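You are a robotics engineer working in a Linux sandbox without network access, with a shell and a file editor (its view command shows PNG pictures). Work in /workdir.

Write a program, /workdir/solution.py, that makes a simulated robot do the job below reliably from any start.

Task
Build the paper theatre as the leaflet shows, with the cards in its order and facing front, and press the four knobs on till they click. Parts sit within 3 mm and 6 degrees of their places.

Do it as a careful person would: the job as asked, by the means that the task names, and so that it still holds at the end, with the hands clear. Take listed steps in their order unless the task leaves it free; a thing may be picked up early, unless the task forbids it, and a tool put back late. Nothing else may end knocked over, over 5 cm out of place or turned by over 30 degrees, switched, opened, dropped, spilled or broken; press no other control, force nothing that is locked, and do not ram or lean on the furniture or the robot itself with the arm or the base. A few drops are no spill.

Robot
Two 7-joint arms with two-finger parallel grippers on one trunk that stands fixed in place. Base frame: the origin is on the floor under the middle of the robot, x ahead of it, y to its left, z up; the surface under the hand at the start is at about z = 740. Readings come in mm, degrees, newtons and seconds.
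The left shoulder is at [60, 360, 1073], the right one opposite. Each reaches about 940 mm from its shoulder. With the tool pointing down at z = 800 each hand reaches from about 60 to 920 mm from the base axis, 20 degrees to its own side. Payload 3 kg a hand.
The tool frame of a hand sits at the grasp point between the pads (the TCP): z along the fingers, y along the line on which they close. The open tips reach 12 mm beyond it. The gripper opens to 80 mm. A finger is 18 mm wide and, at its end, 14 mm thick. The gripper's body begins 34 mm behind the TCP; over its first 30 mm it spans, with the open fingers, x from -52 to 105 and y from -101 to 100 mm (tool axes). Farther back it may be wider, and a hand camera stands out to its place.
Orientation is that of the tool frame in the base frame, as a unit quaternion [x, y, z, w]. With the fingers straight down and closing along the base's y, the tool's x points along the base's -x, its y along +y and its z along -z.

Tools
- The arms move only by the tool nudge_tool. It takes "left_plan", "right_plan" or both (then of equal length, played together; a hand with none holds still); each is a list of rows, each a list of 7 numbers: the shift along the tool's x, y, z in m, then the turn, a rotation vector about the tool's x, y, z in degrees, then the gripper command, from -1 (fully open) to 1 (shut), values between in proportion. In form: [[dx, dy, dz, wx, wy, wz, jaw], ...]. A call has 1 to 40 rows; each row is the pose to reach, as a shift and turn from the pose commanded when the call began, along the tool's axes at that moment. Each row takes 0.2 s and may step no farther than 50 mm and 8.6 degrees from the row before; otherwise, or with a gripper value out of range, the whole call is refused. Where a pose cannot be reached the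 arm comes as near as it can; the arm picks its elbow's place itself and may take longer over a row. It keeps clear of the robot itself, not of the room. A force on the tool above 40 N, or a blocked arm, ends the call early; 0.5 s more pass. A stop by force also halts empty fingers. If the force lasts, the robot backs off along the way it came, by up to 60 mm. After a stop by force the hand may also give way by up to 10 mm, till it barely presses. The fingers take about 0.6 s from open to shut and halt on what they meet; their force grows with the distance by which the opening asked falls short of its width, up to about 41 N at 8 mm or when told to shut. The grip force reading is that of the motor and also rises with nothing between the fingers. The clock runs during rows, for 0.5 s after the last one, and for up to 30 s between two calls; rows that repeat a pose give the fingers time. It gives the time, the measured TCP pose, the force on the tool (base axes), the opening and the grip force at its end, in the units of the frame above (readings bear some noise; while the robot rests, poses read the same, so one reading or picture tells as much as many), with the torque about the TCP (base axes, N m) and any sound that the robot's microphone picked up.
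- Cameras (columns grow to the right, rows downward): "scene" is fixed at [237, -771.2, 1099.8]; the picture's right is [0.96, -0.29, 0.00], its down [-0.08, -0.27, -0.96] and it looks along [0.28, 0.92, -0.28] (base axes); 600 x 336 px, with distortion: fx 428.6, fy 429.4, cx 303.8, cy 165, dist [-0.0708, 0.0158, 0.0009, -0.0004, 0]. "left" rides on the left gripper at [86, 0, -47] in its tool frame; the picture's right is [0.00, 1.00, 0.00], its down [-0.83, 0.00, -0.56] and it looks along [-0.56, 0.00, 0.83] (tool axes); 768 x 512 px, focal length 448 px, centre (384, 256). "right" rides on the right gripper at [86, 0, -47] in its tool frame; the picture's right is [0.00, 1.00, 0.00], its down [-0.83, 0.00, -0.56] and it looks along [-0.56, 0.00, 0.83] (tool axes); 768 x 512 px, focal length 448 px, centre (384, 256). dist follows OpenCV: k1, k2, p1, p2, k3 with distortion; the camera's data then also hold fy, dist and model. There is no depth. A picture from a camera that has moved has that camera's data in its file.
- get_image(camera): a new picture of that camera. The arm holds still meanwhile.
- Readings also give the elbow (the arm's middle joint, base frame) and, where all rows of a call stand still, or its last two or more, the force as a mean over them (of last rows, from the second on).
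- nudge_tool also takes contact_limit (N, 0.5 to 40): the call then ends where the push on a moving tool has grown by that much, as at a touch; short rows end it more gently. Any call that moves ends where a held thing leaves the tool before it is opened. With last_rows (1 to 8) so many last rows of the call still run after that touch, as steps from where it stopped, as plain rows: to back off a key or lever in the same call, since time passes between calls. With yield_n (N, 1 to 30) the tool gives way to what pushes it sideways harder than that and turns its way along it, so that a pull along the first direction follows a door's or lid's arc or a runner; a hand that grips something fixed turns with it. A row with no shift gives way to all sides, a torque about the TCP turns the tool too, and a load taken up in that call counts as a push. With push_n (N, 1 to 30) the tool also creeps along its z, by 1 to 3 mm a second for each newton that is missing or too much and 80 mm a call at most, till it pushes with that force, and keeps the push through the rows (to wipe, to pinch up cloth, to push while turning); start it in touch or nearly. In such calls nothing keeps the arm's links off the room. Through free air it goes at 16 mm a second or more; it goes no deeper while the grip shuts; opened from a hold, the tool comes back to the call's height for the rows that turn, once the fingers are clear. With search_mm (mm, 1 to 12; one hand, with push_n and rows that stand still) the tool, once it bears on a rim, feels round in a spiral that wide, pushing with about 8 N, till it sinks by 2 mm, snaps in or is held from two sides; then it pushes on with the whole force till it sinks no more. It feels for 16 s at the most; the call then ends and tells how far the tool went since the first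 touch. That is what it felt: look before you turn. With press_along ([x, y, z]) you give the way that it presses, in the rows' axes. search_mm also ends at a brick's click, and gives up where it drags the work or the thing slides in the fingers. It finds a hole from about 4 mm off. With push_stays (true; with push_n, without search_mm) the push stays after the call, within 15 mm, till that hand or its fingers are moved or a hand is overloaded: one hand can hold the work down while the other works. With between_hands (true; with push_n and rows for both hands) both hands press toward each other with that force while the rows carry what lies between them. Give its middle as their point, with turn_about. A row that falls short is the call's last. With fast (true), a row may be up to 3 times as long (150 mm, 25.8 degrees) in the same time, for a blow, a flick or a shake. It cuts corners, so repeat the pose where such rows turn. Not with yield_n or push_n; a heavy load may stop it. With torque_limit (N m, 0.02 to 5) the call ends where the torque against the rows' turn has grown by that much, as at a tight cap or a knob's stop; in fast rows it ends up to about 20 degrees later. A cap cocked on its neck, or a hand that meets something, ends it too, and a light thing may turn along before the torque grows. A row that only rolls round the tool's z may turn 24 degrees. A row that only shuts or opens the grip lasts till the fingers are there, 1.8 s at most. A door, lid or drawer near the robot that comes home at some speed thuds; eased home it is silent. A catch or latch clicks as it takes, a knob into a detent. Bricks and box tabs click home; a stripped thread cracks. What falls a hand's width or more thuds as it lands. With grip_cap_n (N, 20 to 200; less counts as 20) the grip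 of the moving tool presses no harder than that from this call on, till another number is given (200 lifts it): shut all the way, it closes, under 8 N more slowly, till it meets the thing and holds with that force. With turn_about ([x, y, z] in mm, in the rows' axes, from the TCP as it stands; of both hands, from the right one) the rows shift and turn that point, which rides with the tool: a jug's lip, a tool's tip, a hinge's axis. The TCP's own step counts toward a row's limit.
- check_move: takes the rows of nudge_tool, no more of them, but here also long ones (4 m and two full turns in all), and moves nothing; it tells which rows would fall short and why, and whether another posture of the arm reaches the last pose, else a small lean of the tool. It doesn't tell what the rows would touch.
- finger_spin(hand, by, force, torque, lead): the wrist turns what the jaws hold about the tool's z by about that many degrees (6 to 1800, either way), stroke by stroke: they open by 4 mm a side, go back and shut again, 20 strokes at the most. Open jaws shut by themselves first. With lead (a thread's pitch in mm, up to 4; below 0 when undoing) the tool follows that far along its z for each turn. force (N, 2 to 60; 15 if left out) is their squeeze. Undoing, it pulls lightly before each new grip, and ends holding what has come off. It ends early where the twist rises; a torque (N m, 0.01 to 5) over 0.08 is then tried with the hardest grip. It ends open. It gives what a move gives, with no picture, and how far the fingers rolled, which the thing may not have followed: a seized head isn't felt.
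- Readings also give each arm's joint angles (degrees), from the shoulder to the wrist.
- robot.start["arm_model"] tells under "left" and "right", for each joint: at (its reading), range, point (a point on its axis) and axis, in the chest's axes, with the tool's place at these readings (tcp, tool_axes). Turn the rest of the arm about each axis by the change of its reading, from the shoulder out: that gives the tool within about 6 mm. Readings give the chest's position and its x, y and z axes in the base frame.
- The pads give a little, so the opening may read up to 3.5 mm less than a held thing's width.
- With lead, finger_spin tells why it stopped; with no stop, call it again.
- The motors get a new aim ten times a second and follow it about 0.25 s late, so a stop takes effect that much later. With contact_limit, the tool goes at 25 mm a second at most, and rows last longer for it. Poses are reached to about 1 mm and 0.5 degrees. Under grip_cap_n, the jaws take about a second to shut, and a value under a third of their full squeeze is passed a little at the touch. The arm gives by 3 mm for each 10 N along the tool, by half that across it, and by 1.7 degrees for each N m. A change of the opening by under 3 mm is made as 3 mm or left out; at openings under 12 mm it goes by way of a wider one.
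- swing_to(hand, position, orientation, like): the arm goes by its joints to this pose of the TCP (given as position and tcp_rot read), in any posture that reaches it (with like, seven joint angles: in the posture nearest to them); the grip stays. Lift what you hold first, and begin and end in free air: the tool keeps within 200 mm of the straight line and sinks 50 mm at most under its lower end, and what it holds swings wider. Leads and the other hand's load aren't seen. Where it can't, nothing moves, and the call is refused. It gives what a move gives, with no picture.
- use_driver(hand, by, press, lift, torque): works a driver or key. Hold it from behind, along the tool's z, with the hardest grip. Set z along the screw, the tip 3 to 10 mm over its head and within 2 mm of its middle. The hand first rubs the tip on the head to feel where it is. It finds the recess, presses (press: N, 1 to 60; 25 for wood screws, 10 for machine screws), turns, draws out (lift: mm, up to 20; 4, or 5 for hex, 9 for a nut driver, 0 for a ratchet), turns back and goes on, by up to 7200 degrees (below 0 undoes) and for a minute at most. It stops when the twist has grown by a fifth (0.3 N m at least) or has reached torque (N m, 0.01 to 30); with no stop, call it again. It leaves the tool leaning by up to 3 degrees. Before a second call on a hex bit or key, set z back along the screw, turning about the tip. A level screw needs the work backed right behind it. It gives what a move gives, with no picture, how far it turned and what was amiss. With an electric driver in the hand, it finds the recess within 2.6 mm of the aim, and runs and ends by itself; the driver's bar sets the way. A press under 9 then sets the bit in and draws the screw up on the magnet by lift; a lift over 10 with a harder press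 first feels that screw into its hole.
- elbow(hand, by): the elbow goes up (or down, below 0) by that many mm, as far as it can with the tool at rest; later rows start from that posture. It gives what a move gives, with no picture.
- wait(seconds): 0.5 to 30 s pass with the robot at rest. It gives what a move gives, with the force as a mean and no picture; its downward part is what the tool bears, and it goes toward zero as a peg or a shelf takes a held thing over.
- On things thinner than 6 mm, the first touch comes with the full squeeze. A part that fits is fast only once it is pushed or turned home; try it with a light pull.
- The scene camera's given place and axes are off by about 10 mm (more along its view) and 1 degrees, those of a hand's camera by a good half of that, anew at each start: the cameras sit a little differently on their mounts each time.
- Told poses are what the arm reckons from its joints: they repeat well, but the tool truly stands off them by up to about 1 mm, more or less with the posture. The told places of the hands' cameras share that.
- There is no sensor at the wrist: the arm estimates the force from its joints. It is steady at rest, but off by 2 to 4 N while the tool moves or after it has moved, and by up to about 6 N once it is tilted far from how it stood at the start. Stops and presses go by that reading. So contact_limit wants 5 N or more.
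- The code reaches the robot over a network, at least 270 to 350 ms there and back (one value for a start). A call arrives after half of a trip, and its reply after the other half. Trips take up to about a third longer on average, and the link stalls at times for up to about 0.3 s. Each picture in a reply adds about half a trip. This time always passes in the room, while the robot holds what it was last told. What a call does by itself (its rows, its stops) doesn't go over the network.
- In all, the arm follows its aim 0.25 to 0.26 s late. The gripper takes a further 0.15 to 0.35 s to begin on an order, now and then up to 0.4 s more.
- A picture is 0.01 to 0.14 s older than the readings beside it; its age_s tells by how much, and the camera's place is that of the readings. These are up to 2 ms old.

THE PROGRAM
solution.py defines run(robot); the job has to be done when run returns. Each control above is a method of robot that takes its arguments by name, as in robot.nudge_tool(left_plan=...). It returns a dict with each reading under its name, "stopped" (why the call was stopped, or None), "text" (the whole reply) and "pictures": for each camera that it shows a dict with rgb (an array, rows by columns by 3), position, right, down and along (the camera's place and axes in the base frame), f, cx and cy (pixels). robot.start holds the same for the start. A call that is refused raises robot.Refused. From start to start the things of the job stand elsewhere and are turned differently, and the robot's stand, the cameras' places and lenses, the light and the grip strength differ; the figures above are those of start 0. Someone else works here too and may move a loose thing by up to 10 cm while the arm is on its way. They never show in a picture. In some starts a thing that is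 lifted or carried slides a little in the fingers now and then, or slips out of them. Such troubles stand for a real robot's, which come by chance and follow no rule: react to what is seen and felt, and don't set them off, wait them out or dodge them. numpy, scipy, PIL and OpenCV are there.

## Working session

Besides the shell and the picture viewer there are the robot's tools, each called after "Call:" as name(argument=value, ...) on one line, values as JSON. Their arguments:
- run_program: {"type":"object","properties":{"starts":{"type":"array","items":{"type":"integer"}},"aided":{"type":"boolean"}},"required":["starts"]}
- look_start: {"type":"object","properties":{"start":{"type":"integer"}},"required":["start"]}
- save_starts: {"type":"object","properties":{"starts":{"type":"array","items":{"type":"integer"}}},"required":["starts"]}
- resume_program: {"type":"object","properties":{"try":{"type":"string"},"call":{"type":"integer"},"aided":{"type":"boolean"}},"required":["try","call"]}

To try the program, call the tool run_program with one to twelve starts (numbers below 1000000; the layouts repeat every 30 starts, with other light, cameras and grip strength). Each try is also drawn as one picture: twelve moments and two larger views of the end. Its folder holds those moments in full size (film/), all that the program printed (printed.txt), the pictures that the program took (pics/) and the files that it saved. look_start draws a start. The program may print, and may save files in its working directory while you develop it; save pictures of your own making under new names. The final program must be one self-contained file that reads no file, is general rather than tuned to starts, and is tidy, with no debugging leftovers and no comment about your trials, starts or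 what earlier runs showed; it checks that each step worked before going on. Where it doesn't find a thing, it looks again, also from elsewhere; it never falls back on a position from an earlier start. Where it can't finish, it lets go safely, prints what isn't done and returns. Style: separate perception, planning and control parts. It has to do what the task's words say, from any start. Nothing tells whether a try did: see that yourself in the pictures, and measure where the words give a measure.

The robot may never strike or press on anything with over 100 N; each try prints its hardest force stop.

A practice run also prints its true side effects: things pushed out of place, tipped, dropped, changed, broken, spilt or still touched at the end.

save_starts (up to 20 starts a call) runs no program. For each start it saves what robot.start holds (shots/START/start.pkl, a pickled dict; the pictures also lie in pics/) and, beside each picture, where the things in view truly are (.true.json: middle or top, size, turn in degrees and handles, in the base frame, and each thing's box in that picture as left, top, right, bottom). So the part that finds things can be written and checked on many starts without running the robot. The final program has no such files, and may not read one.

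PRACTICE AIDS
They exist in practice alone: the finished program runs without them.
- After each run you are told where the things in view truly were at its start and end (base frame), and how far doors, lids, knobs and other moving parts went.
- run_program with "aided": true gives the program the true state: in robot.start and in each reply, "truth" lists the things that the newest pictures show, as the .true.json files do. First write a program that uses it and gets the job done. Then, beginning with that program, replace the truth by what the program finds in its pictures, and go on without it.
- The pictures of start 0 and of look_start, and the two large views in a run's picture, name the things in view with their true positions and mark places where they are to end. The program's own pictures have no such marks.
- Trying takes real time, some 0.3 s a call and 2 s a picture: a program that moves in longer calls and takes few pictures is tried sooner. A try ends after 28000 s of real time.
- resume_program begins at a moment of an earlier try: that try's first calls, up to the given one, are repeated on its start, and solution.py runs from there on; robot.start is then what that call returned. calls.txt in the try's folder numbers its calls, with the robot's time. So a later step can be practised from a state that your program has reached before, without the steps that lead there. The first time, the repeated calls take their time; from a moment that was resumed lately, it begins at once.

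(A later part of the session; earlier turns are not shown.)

```bash
cd /workdir && cat src/70_handler* 
```

```text
class Handler:
    """Takes parts from their seats, carries them, and lets go of them."""

    def __init__(self, site):
        self.site, self.scene = site, site.scene

    def seize(self, arm, part, grasp):
        """Closes the fingers on a part where it stands. Returns False where things turn out to stand elsewhere."""
        way, base = HANDLING[part.kind], part.parent or part
        arm.opening = OPEN
        self.site.go(arm, raised(part.pose @ grasp, 70))
        if not self.site.watch(arm, base):
            return False
        arm.opening = way.opening
        arm.approach(raised(part.pose @ grasp, part.shape.bounds[1][2] - way.point[2] + 25))
        view = self.site.watch(arm, base)
        if not view:
            return False
        if part in self.scene.parts_of(base):
            self.scene.focus(view, part)
            log("   focus", round(support(view, self.scene.things, part), 2), offset(part.seat, part.local))  # DEV
        if not arm.creep(part.pose @ grasp):
            arm.grip(0)
        log("   gripped", arm.width, arm.reply[arm.side + "_grip_force"], arm.force, offset(part.pose @ grasp, arm.pose))  # DEV
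        if abs(arm.width - way.width) > 1.5:
            arm.withdraw(way.opening, self.scene.headroom())
            raise Lost(part, "is not where it was") if part in self.scene.things else Trouble("the fingers missed the post")
        return True

    def drag(self, slide):
        """Slides the stage or a stand over the table."""
        arm, base = self.site.arms[slide.side], slide.part.parent
        log("SLIDE", base.name, slide.part.name, slide.side, round(slide.cost, 2), offset(slide.way[0], slide.way[-1]))  # DEV
        if self.seize(arm, slide.part, slide.grasp):
            hold, start = inverse(base.pose) @ arm.aim, base.pose @ inverse(slide.way[0])
            arm.creep(*[start @ place @ hold for place in slide.way[1:]], limit=15)
            log("   dragged", arm.force, bool(arm.reply["stopped"]))  # DEV
            base.local = levelled(arm.aim @ inverse(hold), TABLE)
            self.let_go(arm, slide.part)
            self.site.watch(arm, base)
            log("   off by", offset(start @ slide.way[-1], base.pose))  # DEV

    def transfer(self, plan):
        """Takes a part from its stand to its seat on the stage."""
        arm, part = self.site.arms[plan.side], plan.part
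        log("PICK", part.name, plan.side, round(plan.cost, 2), offset(DOWN, plan.grasp))  # DEV
        if self.seize(arm, part, plan.grasp):
            self.lift(arm, part, plan.grasp)
            self.deliver(arm, self.scene["stage"], plan.seat)

    def lift(self, arm, part, grasp):
        flat = part.kind != "knob"      # the fingers centre a part, and leave it free only between their faces
        miss = offset(arm.pose, part.pose @ grasp) * (flat, 0, 1, 0, flat, 0)
        self.scene.vacate(part)
        arm.hold(part, grasp @ inverse(pose(miss[:3], miss[3:])))
        arm.glide(raised(arm.aim, 20), step=5)

    def deliver(self, arm, base, seat):
        """Brings the part in a hand to a seat, and makes sure that it sits there, if need be from other sides."""
        part = arm.load
        Fitting(self.site, arm, base, seat).run()
        self.let_go(arm, part)
        view = arm.look()
        if not (self.scene.follow(view, base) and self.scene.is_seated(view, part)):
            if not self.site.inspect(base, self.site.arms.values(), lambda view, _: self.scene.is_seated(view, part)):
                raise Lost(part, "is not in its place")

    def let_go(self, arm, part):
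        way = HANDLING[part.kind]
        arm.withdraw(max(way.opening, min(arm.width + 12, OPEN)), self.scene.headroom())

    def put_back(self, arm):
        """Brings the part in a hand to an empty seat on its stand, if there is a way."""
        seats = [(base, seat) for base, seat in free_seats(self.scene, arm.load) if base is arm.load.home]
        goal = plan_goal(self.scene, arm.reach, arm.load, arm.grasp, seats)
        log("TROUBLE, putting back", round(goal.cost, 2))  # DEV
        if goal.base is not None:
            self.deliver(arm, goal.base, goal.seat)

    def set_down(self, arm):
        """Puts the part in a hand on a free spot of the table. It is loose from then on."""
        part = arm.load
        for place in free_spots(self.scene, arm.reach, part, arm.grasp):
            self.site.go(arm, arm.bringing(place))
            arm.touch_down(*[arm.bringing(raised(place, height)) for height in (4, -6)])
            log("   SET DOWN", place[:3, 3], place[2, :3], offset(place, part.pose), arm.force)  # DEV
            if part.pose[2, 3] < place[2, 3] + 12:
                break
        else:
            raise Trouble(f"there is no place to set the {part.name} down")
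        arm.load = None
        self.scene.lose(part)
        self.let_go(arm, part)
```

```bash
cd /workdir && cat src/10* src/20*
```

```text
"""Builds the paper theatre with two arms and their hand cameras.

The file has five parts: the kit (shapes and places), perception, planning, control and the job itself.
Lengths are in mm, angles in degrees, and a pose is a 4 x 4 matrix.
"""
import collections
import contextlib
import functools
import itertools
import operator

import cv2
import numpy as np
from scipy.linalg import block_diag
from scipy.optimize import least_squares, linear_sum_assignment, linprog
from scipy.spatial import ConvexHull, KDTree
from scipy.spatial.transform import Rotation

# ======================================================================================================================
# Poses
# ======================================================================================================================


def pose(shift=(0, 0, 0), turn=(0, 0, 0)):
    """The pose with this origin and this rotation vector."""
    matrix = np.eye(4)
    matrix[:3, :3] = cv2.Rodrigues(np.radians(np.asarray(turn, float)))[0]
    matrix[:3, 3] = shift
    return matrix


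def upright(x, y, z, yaw=0.0):
    return pose((x, y, z), (0, 0, yaw))


def raised(matrix, height):
    return pose((0, 0, height)) @ matrix


def inverse(matrix):
    result = np.eye(4)
    result[:3, :3] = matrix[:3, :3].T
    result[:3, 3] = -matrix[:3, :3].T @ matrix[:3, 3]
    return result


def apply(matrix, points):
    return np.asarray(points, float) @ matrix[:3, :3].T + matrix[:3, 3]


def about(point, turn):
    """The pose that turns things about a point."""
    return pose(point, turn) @ pose(np.negative(point))


def offset(first, second):
    """Shift and rotation vector that lead from the first pose to the second, in the axes of the first."""
    step = inverse(first) @ second
    return np.concatenate([step[:3, 3], Rotation.from_matrix(step[:3, :3]).as_rotvec(degrees=True)])


def between(first, second, share):
    step = share * offset(first, second)
    return first @ pose(step[:3], step[3:])


def distinct(poses, count, gap):
    """The first few of the poses that differ from one another by more than the gap."""
    chosen = []
    for matrix in poses:
        if len(chosen) < count and all(length(offset(other, matrix)) > gap for other in chosen):
            chosen.append(matrix)
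    return chosen


def yaw_of(matrix):
    return float(np.degrees(np.arctan2(matrix[1, 0], matrix[0, 0])))


def levelled(matrix, height):
    return upright(*matrix[:2, 3], height, yaw_of(matrix))


def wrap(angle):
    return (angle + 180) % 360 - 180


def length(vector):
    return np.linalg.norm(vector, axis=-1)


def unit(vector):
    vector = np.asarray(vector, float)
    return vector / np.maximum(length(vector), 1e-12)[..., None]


# ======================================================================================================================
# The kit: shapes of the parts and their places
# ======================================================================================================================

TABLE = 740.0
SIGNS = (-1, 1)
FLAT, SMALL = ("figure", "wall", "card"), ("figure", "knob")
OPEN = 80.0                         # the widest opening of the fingers
TIP = 12.0                          # how far the fingers reach beyond the tool's origin
FLOOR = 18.0                        # top of the stage's plate
TAB = 8.0                           # how deep a figure sits in the plate
FOOT = 10.0                         # how deep a wall sits in it
WALL_LEAN = 2.8                     # a wall that nothing holds leans this far towards its ribs
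WALL_TOP = FLOOR - FOOT + 112.0
ROOF_TOP = WALL_TOP + 8.0
POST_TOP = 138.0
BOX_MIDDLE = 16.0                   # walls, cards and roof lie this far behind the middle of the plate
POSTS = [(77.7 * i, BOX_MIDDLE + 42.0 * j) for j in (1, -1) for i in SIGNS]
GROOVES = [45.0 - 15.0 * i for i in range(7)]
SLOTS = [(-52.0, -62.0), (0.0, -62.0), (52.0, -62.0)]
WALL_X = 70.5

# As the leaflet shows them: the figures from left to right and the cards from back to front, with their colours.
FIGURE_COLOURS = {"tree": [(35, 90, 45), (35, 90, 45), (60, 125, 55)],
                  "house": [(170, 135, 35), (170, 135, 35), (150, 50, 30)],
                  "boat": [(35, 50, 115), (200, 190, 175), (200, 190, 175)]}
CARD_COLOURS = {"sky": (240, 150, 40), "cloud": (225, 220, 210), "mountain": (125, 85, 170), "hill": (70, 120, 190),
                "lake": (55, 160, 160), "meadow": (115, 170, 55), "curtain": (200, 60, 55)}
# Where these colours are: rows of points (distances from the middle, height) and the depth of the face.
PAINT = {"figure": (FIGURE_COLOURS, [((5, 7, 9), 13), ((2, 3, 4), 23), ((2, 3), 31)], 2.2),
         "card": (CARD_COLOURS, [((10, 20, 30, 40, 50, 60), 95)], 1.4)}
LIGHT_WOOD, DARK_WOOD, LOW_SKY, GREY = (213, 163, 102), (131, 95, 72), (225, 170, 55), 185
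# The colours of all things, each at its height on the thing.
COATS = dict(
    stage={0: LIGHT_WOOD}, wall={0: LIGHT_WOOD}, roof={4: LIGHT_WOOD, 13: (215, 75, 65)}, knob={0: (213, 163, 40)},
    **dict.fromkeys(("card rack", "wall stand", "knob strip", "figure stand"), {0: DARK_WOOD}),
    **{name: {0: colour} for name, colour in CARD_COLOURS.items()},
    **{name: dict(zip((13, 23, 31), colours)) for name, colours in FIGURE_COLOURS.items()})
# Most cards are frames. These are their narrow bars: the middle of a piece (x and z), and the way across it.
UPPER_BARS = [(x, 93, 0) for x in (-38, 0, 38)] + [(60.5 * side, 72, 90) for side in SIGNS]
LOWER_BARS = [(x, 6, 0) for x in (-25, 0, 25)]
BARS = dict(dict.fromkeys(CARD_COLOURS, UPPER_BARS), sky=[], cloud=LOWER_BARS, curtain=LOWER_BARS)
BAR_WIDTH = 14.0
FIGURE_PROFILES = {"tree": [(11, 8), (11, 11), (15, 15.7), (0, 50)],
                   "house": [(14, 8), (14, 27), (16, 27), (0, 42)],
                   "boat": [(11, 8), (17, 17), (14, 17), (0, 46)]}


class Shape:
    """A rigid shape: the edges that show in pictures, the convex solids that hide things, and its colour from above."""

    def __init__(self, tone=None):
        self.edges = []             # start, end, direction of the darker side (zero where unknown)
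        self.rods = []              # upright cylinders: x, y, radius, bottom, top
        self.caps = []              # rounded tops of rods on the z axis: flat radius, height of the rim, rounding
        self.solids = []            # half spaces: outward normals, distances
        self.corners = []
        self.patches = []           # points of the top face, which has the given tone
        self.tone = tone
        self.bevel = 0.0            # how far the edges may show off their lines

    def line(self, start, end, dark=(0, 0, 0)):
        self.edges.append((start, end, dark))

    def ring(self, points, hole=False, trim=0.0):
        points = np.array(points, float)
        for start, end in zip(points, np.roll(points, -1, axis=0)):
            cut = trim * unit(end - start)
            self.line(start + cut, end - cut, hole * unit(points.mean(axis=0) - (start + end) / 2))

    def rectangle(self, x, y, z, half_x, half_y, **style):
        self.ring([(x + i * half_x, y + j * half_y, z) for i, j in ((-1, -1), (1, -1), (1, 1), (-1, 1))], **style)

    def circle(self, x, y, z, radius, **style):
        self.ring([(x + radius * np.cos(a), y + radius * np.sin(a), z) for a in np.arange(16) * np.pi / 8], **style)

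    def solid(self, corners):
        planes = np.unique(ConvexHull(corners).equations.round(6), axis=0)
        self.solids.append((planes[:, :3], -planes[:, 3]))
        self.corners.extend(corners)

    def box(self, xs, ys, zs):
        self.solid(list(itertools.product(xs, ys, zs)))

    def rod(self, x, y, radius, bottom, top, rounding):
        self.rods.append((x, y, radius, bottom, top - rounding))
        levels = ((radius, bottom), (radius, top - rounding), (radius - rounding, top))
        self.solid([(x + r * np.cos(a), y + r * np.sin(a), z) for a in np.arange(8) * np.pi / 4 for r, z in levels])

    def bounds(self):
        return np.min(self.corners, axis=0), np.max(self.corners, axis=0)

    def middle(self):
        return np.mean(self.bounds, axis=0)

    def contains(self, points):
        inside = np.all((points >= self.bounds[0]) & (points <= self.bounds[1]), axis=1)
        inside[inside] = np.any([np.all(points[inside] @ normals.T <= limits, axis=1) for normals, limits in self.solids], axis=0)
        return inside

    def hull(self):
        low, high = self.bounds
        return np.vstack([np.eye(3), -np.eye(3)]), np.concatenate([high, -low])

    def cloud(self):
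        """Points along all edges and rods, for judging distances."""
        lines = [edge[:2] for edge in self.edges]
        lines += [((x + i * r, y + j * r, low), (x + i * r, y + j * r, high + 2))
                  for x, y, r, low, high in self.rods for i, j in ((1, 0), (-1, 0), (0, 1), (0, -1))]
        return np.vstack([self.corners] + [np.linspace(a, b, 2 + int(length(np.subtract(b, a)) / 4))
                                           for a, b in lines])


def slab_shape(half_x, half_y, height, tone="dark"):
    shape = Shape(tone)
    shape.bevel = 0.55
    shape.rectangle(0, 0, height, half_x, half_y, trim=3.0)
    shape.box((-half_x, half_x), (-half_y, half_y), (0, height))
    shape.patches = [(x, y, height) for x in np.linspace(5 - half_x, half_x - 5, 2 + int(half_x / 14))
                     for y in np.linspace(5 - half_y, half_y - 5, 2 + int(half_y / 14))]
    return shape


def stage_shape():
    """The front of the stage is towards its -y."""
    shape = slab_shape(90, 80, FLOOR, "light")
    for x, y in SLOTS:
        shape.rectangle(x, y, FLOOR, 8.2, 2.15, hole=True)
    for side in SIGNS:
        shape.rectangle(side * WALL_X, BOX_MIDDLE, FLOOR, 4.15, 54.25, hole=True)
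    for x, y in POSTS:
        shape.rod(x, y, 2.45, FLOOR, POST_TOP, 1.5)
    return shape


def post_tip_shape(height):
    shape = Shape()
    shape.rod(0, 0, 2.45, 0, height, 1.5)
    return shape


def flat_shape(half_outline, thickness):
    """Flat parts stand on their origin, with x along the foot and y through the faces."""
    shape = Shape()
    outline = half_outline + [(-x, z) for x, z in half_outline[::-1] if x]
    faces = (-thickness / 2, thickness / 2)
    for y in faces:
        shape.ring([(x, y, z) for x, z in outline])
    for x, z in outline:
        shape.line(*[(x, y, z) for y in faces])
    for low, high in zip(half_outline, half_outline[1:]):
        if high[1] > low[1]:
            shape.solid([(i * x, y, z) for x, z in (low, high) for i in SIGNS for y in faces])
    return shape


def figure_shape(profile):
    return flat_shape([(6.8, 0), (8, 1.2), (8, TAB)] + profile, 4.1)


def card_shape():
    return flat_shape([(62.5, 0), (65.5, 5), (65.5, 100)], 2.4)


def picture_shape(name):
    """The picture on a card: the outline of its window on both faces, or the sun on the front of the sky."""
    def wave(height, swing, crest, period):
        return [(x, height + swing * np.cos(2 * np.pi * (x - crest) / period)) for x in np.linspace(-54.3, 54.3, 29)]

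    lintel, sill = [(54.3, 88), (-54.3, 88)], [(-54.3, 12), (54.3, 12)]
    arch = [(54.3, 48.7), (50, 66), (40, 78.7), (21.7, 85.7)]
    outlines = {"sky": [(9 + 12.7 * np.cos(a), 67.7 + 12.7 * np.sin(a)) for a in np.arange(16) * np.pi / 8],
                "cloud": sill + [(54.3, 72.5), (48, 71.5), (39.5, 76.5), (35, 76.5), (28.7, 79.5), (26, 88), (-13, 88),
                                 (-16.3, 80.5), (-23, 79), (-26.3, 74), (-34, 71), (-39.6, 72), (-48, 68), (-54.3, 70.4)],
                "mountain": lintel + [(-54.3, 48.7), (-35.2, 66), (-9.8, 46.3), (5.8, 56), (29, 44.2), (54.3, 61.8)],
                "hill": lintel + wave(40.5, 5, -6.7, 80),
                "lake": lintel + wave(30, 1.3, -6.7, 15.4),
                "meadow": lintel + wave(22, -5.3, -5, 107),
                "curtain": sill + arch + [(0, 88)] + [(-x, z) for x, z in arch[::-1]]}
    shape = Shape()
    shape.solids = card_shape().solids
    for y in (-1.2,) if name == "sky" else (-1.2, 1.2):
        shape.ring([(x, y, z) for x, z in outlines[name]])
    return shape


def wall_shape():
    """The ribs are on the -y side, and they taper at the top."""
    shape = flat_shape([(52, 0), (54, 2), (54, 112)], 8)
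    borders = [54.0] + [groove + i * 1.4 for groove in GROOVES for i in (1, -1)] + [-54.0]
    for high, low in zip(borders[::2], borders[1::2]):
        profile = [(low, FOOT), (low, 108), (low + 1.4, 112), (high - 1.4, 112), (high, 108), (high, FOOT)]
        shape.ring([(x, -9, z) for x, z in profile])
        for x, z in profile:
            if z != 108:
                shape.line((x, -9, z), (x, -4, z))
        shape.solid([(x, y, z) for x, z in profile for y in (-9, -3.5)])
    return shape


def roof_shape():
    shape = Shape("light")
    shape.rectangle(0, 0, 8, 90, 60, trim=3.0)
    shape.box((-90, 90), (-13, 13), (0, 8))
    for side in SIGNS:
        shape.rectangle(0, side * 32, 8, 58, 19)
        shape.box((side * 58, side * 90), (-60, 60), (0, 8))
        shape.box((-90, 90), (side * 51, side * 60), (0, 8))
        shape.patches += [(side * x, y, 8) for x in (64, 85) for y in range(-54, 55, 18)]
        shape.patches += [(x, side * 55.5, 8) for x in range(-45, 46, 18)]
    for x, y in POSTS:
        shape.circle(x, y - BOX_MIDDLE, 8, 3.0, hole=True)
    crest = [(-45, 8), (-45, 18), (-20, 36), (0, 40), (20, 36), (45, 18), (45, 8)]
    for y in (-7, 7):
        shape.ring([(x, y, z) for x, z in crest])
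    for x in (-45, 45):
        shape.line((x, -7, 8), (x, 7, 8))
    shape.solid([(x, y, z) for x, z in crest for y in (-7, 7)])
    return shape


def knob_shape():
    shape = Shape()
    shape.rod(0, 0, 8.5, 0, 18, 4)
    shape.caps.append((3, 12.5, 5.5))
    shape.circle(0, 0, 0, 8.55)
    return shape


def leaflet_shape():
    """The leaflet leans back from its lower edge, which runs along x. Only its bulk matters, so it is drawn wide."""
    shape = Shape()
    for z in range(0, 270, 12):
        shape.line((-320, 0.57 * z, z), (320, 0.57 * z, z))
    shape.solid([(x, y, z) for x in (-320, 320) for y, z in ((0, 0), (150, 0), (150, 264))])
    return shape


def hand_boxes(opening):
    """The hand in its tool frame, as ranges of x, y and z: body, plug box, camera, its bracket, wrist and fingers."""
    boxes = [((-21, 21), (-102, 101), (-112, -34)), ((-53, -21), (-18, 18), (-82, -41)),
             ((72, 106), (-17, 17), (-78, -40)), ((21, 80), (-8, 8), (-95, -60)), ((-32, 32), (-40, 40), (-112, -64)),
             ((-46, 46), (-46, 46), (-260, -96))]
    for side in SIGNS:
        for half_x, inner, outer, zs in ((9.2, 0, 14.5, (-6, TIP)), (10, 6, 20, (-15, -6)), (11, 10, 27, (-34, -15))):
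            boxes.append(((-half_x, half_x), sorted(side * (opening / 2 + y) for y in (inner, outer)), zs))
    return np.array(boxes, float)


@functools.cache
def hand_corners(opening):
    return np.array([list(itertools.product(*box)) for box in hand_boxes(opening)])


@functools.cache
def hand_cloud(opening):
    """Points all over the hand, and a little beyond it."""
    grids = [itertools.product(*[np.linspace(low - 2, high + 2, 2 + int((high - low) / 14)) for low, high in box])
             for box in hand_boxes(opening)]
    return np.array(list(itertools.chain(*grids)))


class Thing:
    """A shape at a pose. The pose is kept relative to whatever carries the thing: a stand, the stage or a hand."""

    def __init__(self, kind, shape, local=None, parent=None, name=None):
        self.kind, self.name, self.shape, self.parent = kind, name or kind, shape, parent
        self.local = self.seat = np.eye(4) if local is None else local
        self.home = parent

    @property
    def pose(self):
        return self.local if self.parent is None else self.parent.pose @ self.local

    def carries(self, thing):
        return thing is not None and (thing is self or self.carries(thing.parent))

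    def footprint(self, place, margin):
        """The corners of what the thing would cover of the table at a place."""
        low, high = self.shape.bounds
        (x0, y0, _), (x1, y1, _) = low - margin, high + margin
        return apply(place, [(x0, y0, 0), (x1, y0, 0), (x1, y1, 0), (x0, y1, 0)])[:, :2].astype(np.float32)

    def attach(self, parent):
        """Lets another carrier take the thing along, from where it is."""
        self.local = self.pose if parent is None else inverse(parent.pose) @ self.pose
        self.parent = parent


# The stands: half length, half width and height; half the size of a slot; the parts in a new kit, and their places.
Stand = collections.namedtuple("Stand", "size slot part shape places")
STANDS = {"card rack": Stand((75, 144.9, 16.8), (66.75, 1.4), "card", card_shape(),
                             [(0, 42 * i, 5) for i in range(-3, 4)]),
          "wall stand": Stand((75, 62.5, 14.6), (4.2, 54.8), "wall", wall_shape(),
                              [(40 * i, 0, 5, -90 * i) for i in SIGNS]),
          "knob strip": Stand((89.8, 15.8, 9.2), None, "knob", knob_shape(),
                              [(45 * i - 67.5, 0, 10) for i in range(4)]),
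          "figure stand": Stand((80.1, 20, 13.7), (8.75, 2.15), "figure", figure_shape(FIGURE_PROFILES["boat"]),
                                [(55 * i, 0, 6) for i in (-1, 0, 1)])}


def stocked(kind):
    """A thing that stands on the table, followed by the parts that it holds in a new kit."""
    if kind not in STANDS:
        return [Thing(kind, stage_shape() if kind == "stage" else roof_shape())]
    size, _, part, shape, places = STANDS[kind]
    stand = Thing(kind, slab_shape(*size))
    return [stand] + [Thing(part, shape, upright(*place), stand) for place in places]
```

```bash
cd /workdir && cat src/40*
```

```text
Match = collections.namedtuple("Match", "merit share pose")


def best_match(matches):
    """The best of the matches, where the earlier ones win a near tie."""
    return functools.reduce(lambda best, match: match if match.merit > best.merit + 0.5 else best, matches)


class Scene:
    """All that is known about the things on the table and in the hands."""

    BASES = ("stage", "roof", *STANDS)
    PLAY = {"figure": (0.15, 0.15, 0.1, 1.0, 0.05, 0.6), "wall": (0.15, 0.15, 0.1, 1.0, 0.05, 0.1),
            "card": (0.4, 0.2, 0.1, 1.0, 0.05, 0.15), "knob": (0.3, 0.3, 0.5, 0.5, 0.5, 0.1),
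            "roof": (0.4, 0.4, 0.3, 0.1, 0.1, 0.3)}
    LEANS = {"card": (-2, 2, 0, -3.6, 3.6, -1, 1), "wall": (WALL_LEAN, 0, WALL_LEAN / 2)}
    HELD = (0.7, 0.35, 0.7, 0.4, 0.3, 0.04)
    SURE = 0.78                     # a thing is surely at a place where this share of its edges shows

    def __init__(self):
        self.things = []
        self.lost = []
        self.leaflet = None
        self.field = None           # corners of the part of the table that the kit takes up

    def __getitem__(self, name):
        return next(thing for thing in self.things if thing.name == name)

    def missing(self):
        return [kind for kind in self.BASES if all(thing.kind != kind for thing in self.things)]

    def bases(self):
        return [thing for thing in self.things if thing.parent is None]

    def parts_of(self, base):
        return [thing for thing in self.things if thing.parent is base]

    def sight_stage(self, view):
        """The stage's pose in a camera that is not calibrated yet, or None where the view does not show it well."""
        stage = stocked("stage")[0]
        known = "stage" not in self.missing()
        for fresh in (False, True)[not known:]:
            places = sweep([view], top_features([stage]), *WORKSPACE, range(0, 360, 3), 3) if fresh else [self["stage"].pose]
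            guesses = [pose(nearer * unit(view.pose[:3, 3] - place[:3, 3]) + (x, y, 0)) @ place
                       for x, y in ((0, 0), (7, 0), (-7, 0), (0, 7), (0, -7))[:1 if fresh else 5]
                       for nearer in (0, -10, 10, -20, 20) for place in places]
            if best_fit(view, [stage], stage, guesses, ANY_POSE, 10, enough=0.88) >= 0.85:
                if not known:
                    self.things.append(stage)
                seen = inverse(view.pose) @ stage.pose
                whole = tally(view, [stage], [stage])[1] > 110
                self["stage"].local = levelled(stage.pose, TABLE)
                return seen if whole else None
        return None

    def discover(self, kind, views):
        """Looks all over the table for a thing that is not known yet."""
        def trials():
            for place in sweep(views, top_features(family), *WORKSPACE, range(-180, 0, 3), 8):
                family[0].local = place
                worth = [Trace(view, family[0], self.things).weights.sum() * unit(view.pose[:3, 3] - place[:3, 3])[2] ** 0.5
                         for view in views]
                yield from [(views[index], place) for index in np.argsort(worth)[:-3:-1]]

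        family = stocked(kind)
        self.things += family
        if not self._settle(family[0], trials(), 0.66):
            self.forget(family[0])

    def stake_out(self, views):
        """Notes where the kit stands, and finds the leaflet behind the stage by its long edge on the table."""
        for base in self.bases():
            base.seat = base.pose
        corners = np.vstack([base.footprint(base.pose, 12) for base in self.bases()])
        self.field = corners.min(axis=0), corners.max(axis=0)
        clues = (("edge", 0, 1.0), ("paper", 6, 1.0), ("paper", -6, -1.0), ("bare", -8, 0.5), ("bare", -20, 0.5))
        features = [(x, y, 0, kind, 0, weight) for x in range(-200, 201, 10) for kind, y, weight in clues]
        place = sweep(views, features, self["stage"].pose[:2, 3] + (190, 0), (100, 200), np.arange(-105, -75, 0.5), 1)[0]
        self.leaflet = Thing("leaflet", leaflet_shape(), place)
        log("KIT", {b.name[:5]: (*b.pose[:2, 3].round(1).tolist(), round(yaw_of(b.pose), 1)) for b in self.bases() + [self.leaflet]})  # DEV

    def forget(self, base):
        self.things = [thing for thing in self.things if not base.carries(thing)]

    def lose(self, part):
        """A part is loose from now on. Its pose only tells where it was last."""
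        part.attach(None)
        self.forget(part)
        self.lost = [part] + [other for other in self.lost if other is not part]

    def regain(self, part):
        self.lost.remove(part)
        self.things.append(part)

    def install(self, part, base, seat):
        """A part sits in a seat from now on. A card on the stage sets the walls upright."""
        part.parent, part.local, part.seat = base, seat, seat
        for wall in self.walls() if (part.kind, base.kind) == ("card", "stage") else ():
            wall.local = wall.seat

    def adopt(self, part, seats):
        """Takes a loose part back as it is, if it is in one of the seats or stands as in a new kit. Tells whether it is."""
        for base, seat in seats:
            shift, turn = length(offset(base.pose @ seat, part.pose).reshape(2, 3))
            unpressed = (part.kind, base.kind) == ("knob", "stage") and length(offset(seat, part.seat)[:3]) > 1
            if shift < 3 and turn < (16 if part.kind == "knob" else 9) and not unpressed:
                self.install(part, base, seat)
                break
        else:
            if part.kind != "roof" or length(offset(levelled(part.pose, TABLE), part.pose)) > 2.5:
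                return False
        self.regain(part)
        return True

    def _agreement(self, view, base):
        """How well the view has the expected edges of a thing and its parts. Those of the thing count more."""
        found, expected = 3 * tally(view, self.things, [base]) + tally(view, self.things, self.parts_of(base))
        return Match(found - 0.5 * expected, found / (expected + 6), base.local)

    def _align(self, view, base):
        """Fits a thing from near its place: first by what is firm about it, then by the parts that may lean."""
        family = [base] + self.parts_of(base)
        firm = [thing for thing in family if thing.kind not in self.LEANS]
        fit([view], self.things, {base: ON_TABLE}, 10, traced=firm)
        found, expected = tally(view, self.things, firm)
        if found < 0.55 * expected - 2:
            return Match(0.0, 0.0, base.local)
        for part in family[1:]:
            self.focus(view, part)
        fit([view], self.things, {base: ON_TABLE}, 4)
        return self._agreement(view, base)

    def _settle(self, base, trials, least_share, least_merit=0.0):
        """Aligns a thing from one place after another, and keeps the best result. Tells whether any is good enough."""
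        family = [base] + self.parts_of(base)
        best = before = [thing.local for thing in family]
        for view, place in trials:
            if all(length(place[:2, 3] - other.pose[:2, 3]) > 40 for other in self.bases() if other is not base):
                for thing, local in zip(family, [place] + before[1:]):
                    thing.local = local
                merit, share, _ = self._align(view, base)
                log("   try", base.name, place[:2, 3], round(yaw_of(place)), round(share, 2), level=2)  # DEV
                if share > least_share and merit > least_merit:
                    best, least_share = [thing.local for thing in family], share
                if least_share > self.SURE:
                    break
        for thing, local in zip(family, best):
            thing.local = local
        return best is not before

    def follow(self, view, base):
        """Brings a thing on the table up to date with a view. Tells whether the view shows it."""
        def trials():
            yield view, known
            features = top_features([base] + self.parts_of(base), view)
            for place in sweep([view], features, known[:2, 3], (130, 130), yaw_of(known) + np.arange(-36, 37, 2), 6):
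                yield view, place

        known = base.local = levelled(base.local, TABLE)
        fit([view], self.things, {base: ON_TABLE}, 8)
        merit, share, _ = self._agreement(view, base)
        log("   follow", base.name, round(share, 2), offset(known, base.local), level=1)  # DEV
        passable = share > (0.5 if length(offset(known, base.local)) < 3 else 0.62)
        if share > self.SURE or self._settle(base, trials(), max(0.62, share + 0.02), merit) or passable:
            log("      then", round(self._agreement(view, base).share, 2), offset(known, base.local), level=1 + (share > self.SURE))  # DEV
            return True
        base.local = known
        return False

    def refresh(self, views):
        """Brings all things that the views show well up to date. A falling part may have knocked them."""
        for base in self.bases():
            view = max(views, key=lambda view: tally(view, self.things, [base])[0])
            if view.shows(apply(base.pose, base.shape.patches), []).all() and self.follow(view, base):
                for part in self.parts_of(base):
                    self.focus(view, part, (-7, -3) * (base.kind == "wall stand"))

    def strays(self, view, but):
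        """The things on the table that the view should show well, but does not show at their places."""
        tallies = {base: tally(view, self.things, [base]) for base in self.bases() if base is not but}
        log("   others", {b.name: (t[0] / (t[1] + 1e-9) * np.array([1, 0]) + (0, t[1])).round(2).tolist() for b, t in tallies.items() if t[1] > 25 and t[0] < 0.6 * t[1]}, level=2)  # DEV
        return [base for base, (found, expected) in tallies.items() if found < 0.5 * expected - 15]

    def focus(self, view, part, more_leans=()):
        """Fits a part closely in the place where it stands, whichever way it leans. Returns its support."""
        if Trace(view, part, self.things).weights.sum() < 5:
            return 0.0
        leans = self.LEANS.get(part.kind, (0,)) + more_leans
        guesses = [part.local] + [part.seat @ pose(turn=(lean, 0, 0)) for lean in leans]
        return best_fit(view, self.things, part, guesses, 2 * np.array(self.PLAY[part.kind]), 4, enough=0.85)

    def is_seated(self, view, part):
        share = self.focus(view, part)
        error = offset(part.seat, part.local)
        if part.kind == "wall":         # upside down, it would have its ribs in the same place
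            with self.supposing(part, part.local @ about((0, 0, 56 + FOOT / 2), (0, 180, 0))):
                share *= share > support(view, self.things, part)
        log("   VERIFY", part.name, round(share, 2), error)  # DEV
        return share > 0.55 and length(error[:3]) < 3 and length(error[3:]) < 6

    def walls(self):
        return [part for part in self.parts_of(self["stage"]) if part.kind == "wall"]

    def gauge_walls(self, view):
        """Finds how the walls on the stage lean."""
        shares = [self.focus(view, wall) for wall in self.walls()]
        log("   walls", np.array(shares), [offset(w.seat, w.local)[3].round(1) for w in self.walls()])  # DEV
        fit([view], self.things, {self["stage"]: ON_TABLE}, 4)

    def find_in_hand(self, view, pads):
        """Fits a held part closely. It may lean between the fingers, or have slid. Tells whether the view shows it."""
        def settle(guess, slack=self.HELD, radius=6):
            pads.local = guess
            fit([view], self.things, {pads: slack}, radius)
            found, expected = tally(view, self.things, [part])
            return Match(found - 0.5 * expected, found / (expected + 2), pads.local)

        def closely(seat):
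            leans = (0, -0.7, 0.7, -1.4, 1.4) if part.kind in self.LEANS else (0,)
            return best_match(settle(seat @ pose(turn=(lean, 0, 0))) for lean in leans)

        part, before = self.parts_of(pads)[0], pads.local
        held = closely(pads.seat)
        down = unit(-view.hand[2, :3] * (1, 0, 1))
        turns = (0, -4, 4, -9, 9, -15, 15) if held.share < 0.7 and part.kind not in ("figure", "knob") else (0,)
        seat = best_match(settle(pose(slip * down) @ pads.seat @ pose(turn=(0, turn, 0)), (2, 0.35, 2, 0.4, len(turns) / 2, 0.04), 10)
                          for slip in range(0, 25, 3) for turn in turns).pose
        slid = closely(seat)
        log("   in hand", np.array(held[:2]), offset(pose(), held.pose), "| alt", np.array(slid[:2]), offset(pads.seat, seat)[[0, 2, 4]])  # DEV
        if length(offset(held.pose, slid.pose)) > 1.5 and slid.merit > max(held.merit, 0) * 1.15 + 2.5:
            log("   SLID", part.name, offset(pads.seat, seat))  # DEV
            held, pads.seat = slid, seat
        pads.local = held.pose if held.share > 0.4 else before
        return held.share > 0.4

    def gauge_load(self, view, pads, fingers):
        """Fits a flat part in one hand, from far off, by a view of the other hand. Tells whether the view shows it."""
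        guesses = [pose((x, 0, z), (0, turn, 0)) for turn in (0, -10, 10, -22, 22, -38, 38)
                   for x, z in ((0, 0), (0, 6), (0, -6), (6, 0), (-6, 0), (0, 13))]
        share = best_fit(view, self.things + [fingers], pads, guesses, (4, 1, 4, 2, 8, 2), 8, enough=0.85)
        found = offset(pose(), pads.local) * (1, 0, 1, 0, 1, 0) * (share > 0.55)
        log("   GAUGED", round(share, 2), offset(pose(), pads.local))  # DEV
        pads.local = pads.seat = pose(found[:3], found[3:])
        return share > 0.55

    def name_parts(self, view, stand):
        """Tells the cards or the figures apart by the colours of their faces. Returns whether all look as they should."""
        parts = self.parts_of(stand)
        palette, rows, half = PAINT[parts[0].kind]
        colours = []
        for part in parts:
            self.focus(view, part)
            face = half * np.sign(apply(inverse(part.pose), view.pose[:3, 3])[1])
            for xs, z in rows:
                points = apply(part.pose, [(side * x, face, z) for x in xs for side in SIGNS])
                seen = view.shows(points, self.things)
                if not seen.any():
                    return False
                colours.append(np.median(view.colours(points)[seen], axis=0))
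        wanted = unit(np.reshape(list(palette.values()), (1, len(parts), -1, 3)))
        misfit = length(unit(colours).reshape(len(parts), 1, -1, 3) - wanted).mean(axis=2)
        match = linear_sum_assignment(misfit)
        log("   colours", (100 * unit(colours)).round().astype(int).tolist(), misfit[match], level=1)  # DEV
        for part, index in zip(parts, match[1]):
            part.name = list(palette)[index]
            if part.kind == "figure":
                part.shape = figure_shape(FIGURE_PROFILES[part.name])
        return misfit[match].max() < 0.3

    def vacate(self, part):
        """A part leaves its stand, whose empty slot shows from now on."""
        stand = STANDS.get(part.parent and part.parent.kind)
        if stand and stand.slot:
            part.parent.shape.rectangle(*part.seat[:2, 3], stand.size[2], *stand.slot, hole=True)

    def obstacles(self, *left_out):
        return np.vstack([apply(thing.pose, thing.shape.cloud)
                          for thing in self.things + [self.leaflet] if thing not in left_out])

    def floor(self, points):
        """The height of the table, or of the slab of a thing on it, below each point."""
        heights = np.zeros(len(points))
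        for base in self.bases():
            inside = np.all(abs(apply(inverse(base.pose), points)[:, :2]) < base.shape.bounds[1][:2], axis=1)
            heights[inside] = base.shape.patches[0][2]
        return TABLE + heights

    def on_field(self, points, margin):
        """Which of the points are in front of the leaflet and within a margin of where the kit stands."""
        near = np.all((points[:, :2] > self.field[0] - margin) & (points[:, :2] < self.field[1] + margin), axis=1)
        return near & (apply(inverse(self.leaflet.pose), points)[:, 1] < 0.57 * (points[:, 2] - TABLE))

    def has_room(self, base, place):
        """Whether a thing could stand at this place without touching the others."""
        corners = base.footprint(place, 4)
        field = np.minimum(self.field[0], base.footprint(base.pose, 6).min(axis=0)), \
            np.maximum(self.field[1], base.footprint(base.pose, 6).max(axis=0))
        return np.all((corners >= field[0]) & (corners <= field[1])) and not any(
            cv2.intersectConvexConvex(corners, other.footprint(other.pose, 4))[0] > 0
            for other in self.bases() + [self.leaflet] if other is not base)

    @contextlib.contextmanager
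    def supposing(self, base, place):
        before, base.local = base.local, place
        yield
        base.local = before

    def headroom(self, *loose):
        """The height above which the hands and their loads pass over everything on the table."""
        standing = [thing for thing in self.things if thing.parent is None or thing.parent in self.things]
        tops = [apply(thing.pose, thing.shape.corners)[:, 2].max() for thing in (*standing, *loose)]
        return max(tops + [TABLE + POST_TOP]) + 20
```

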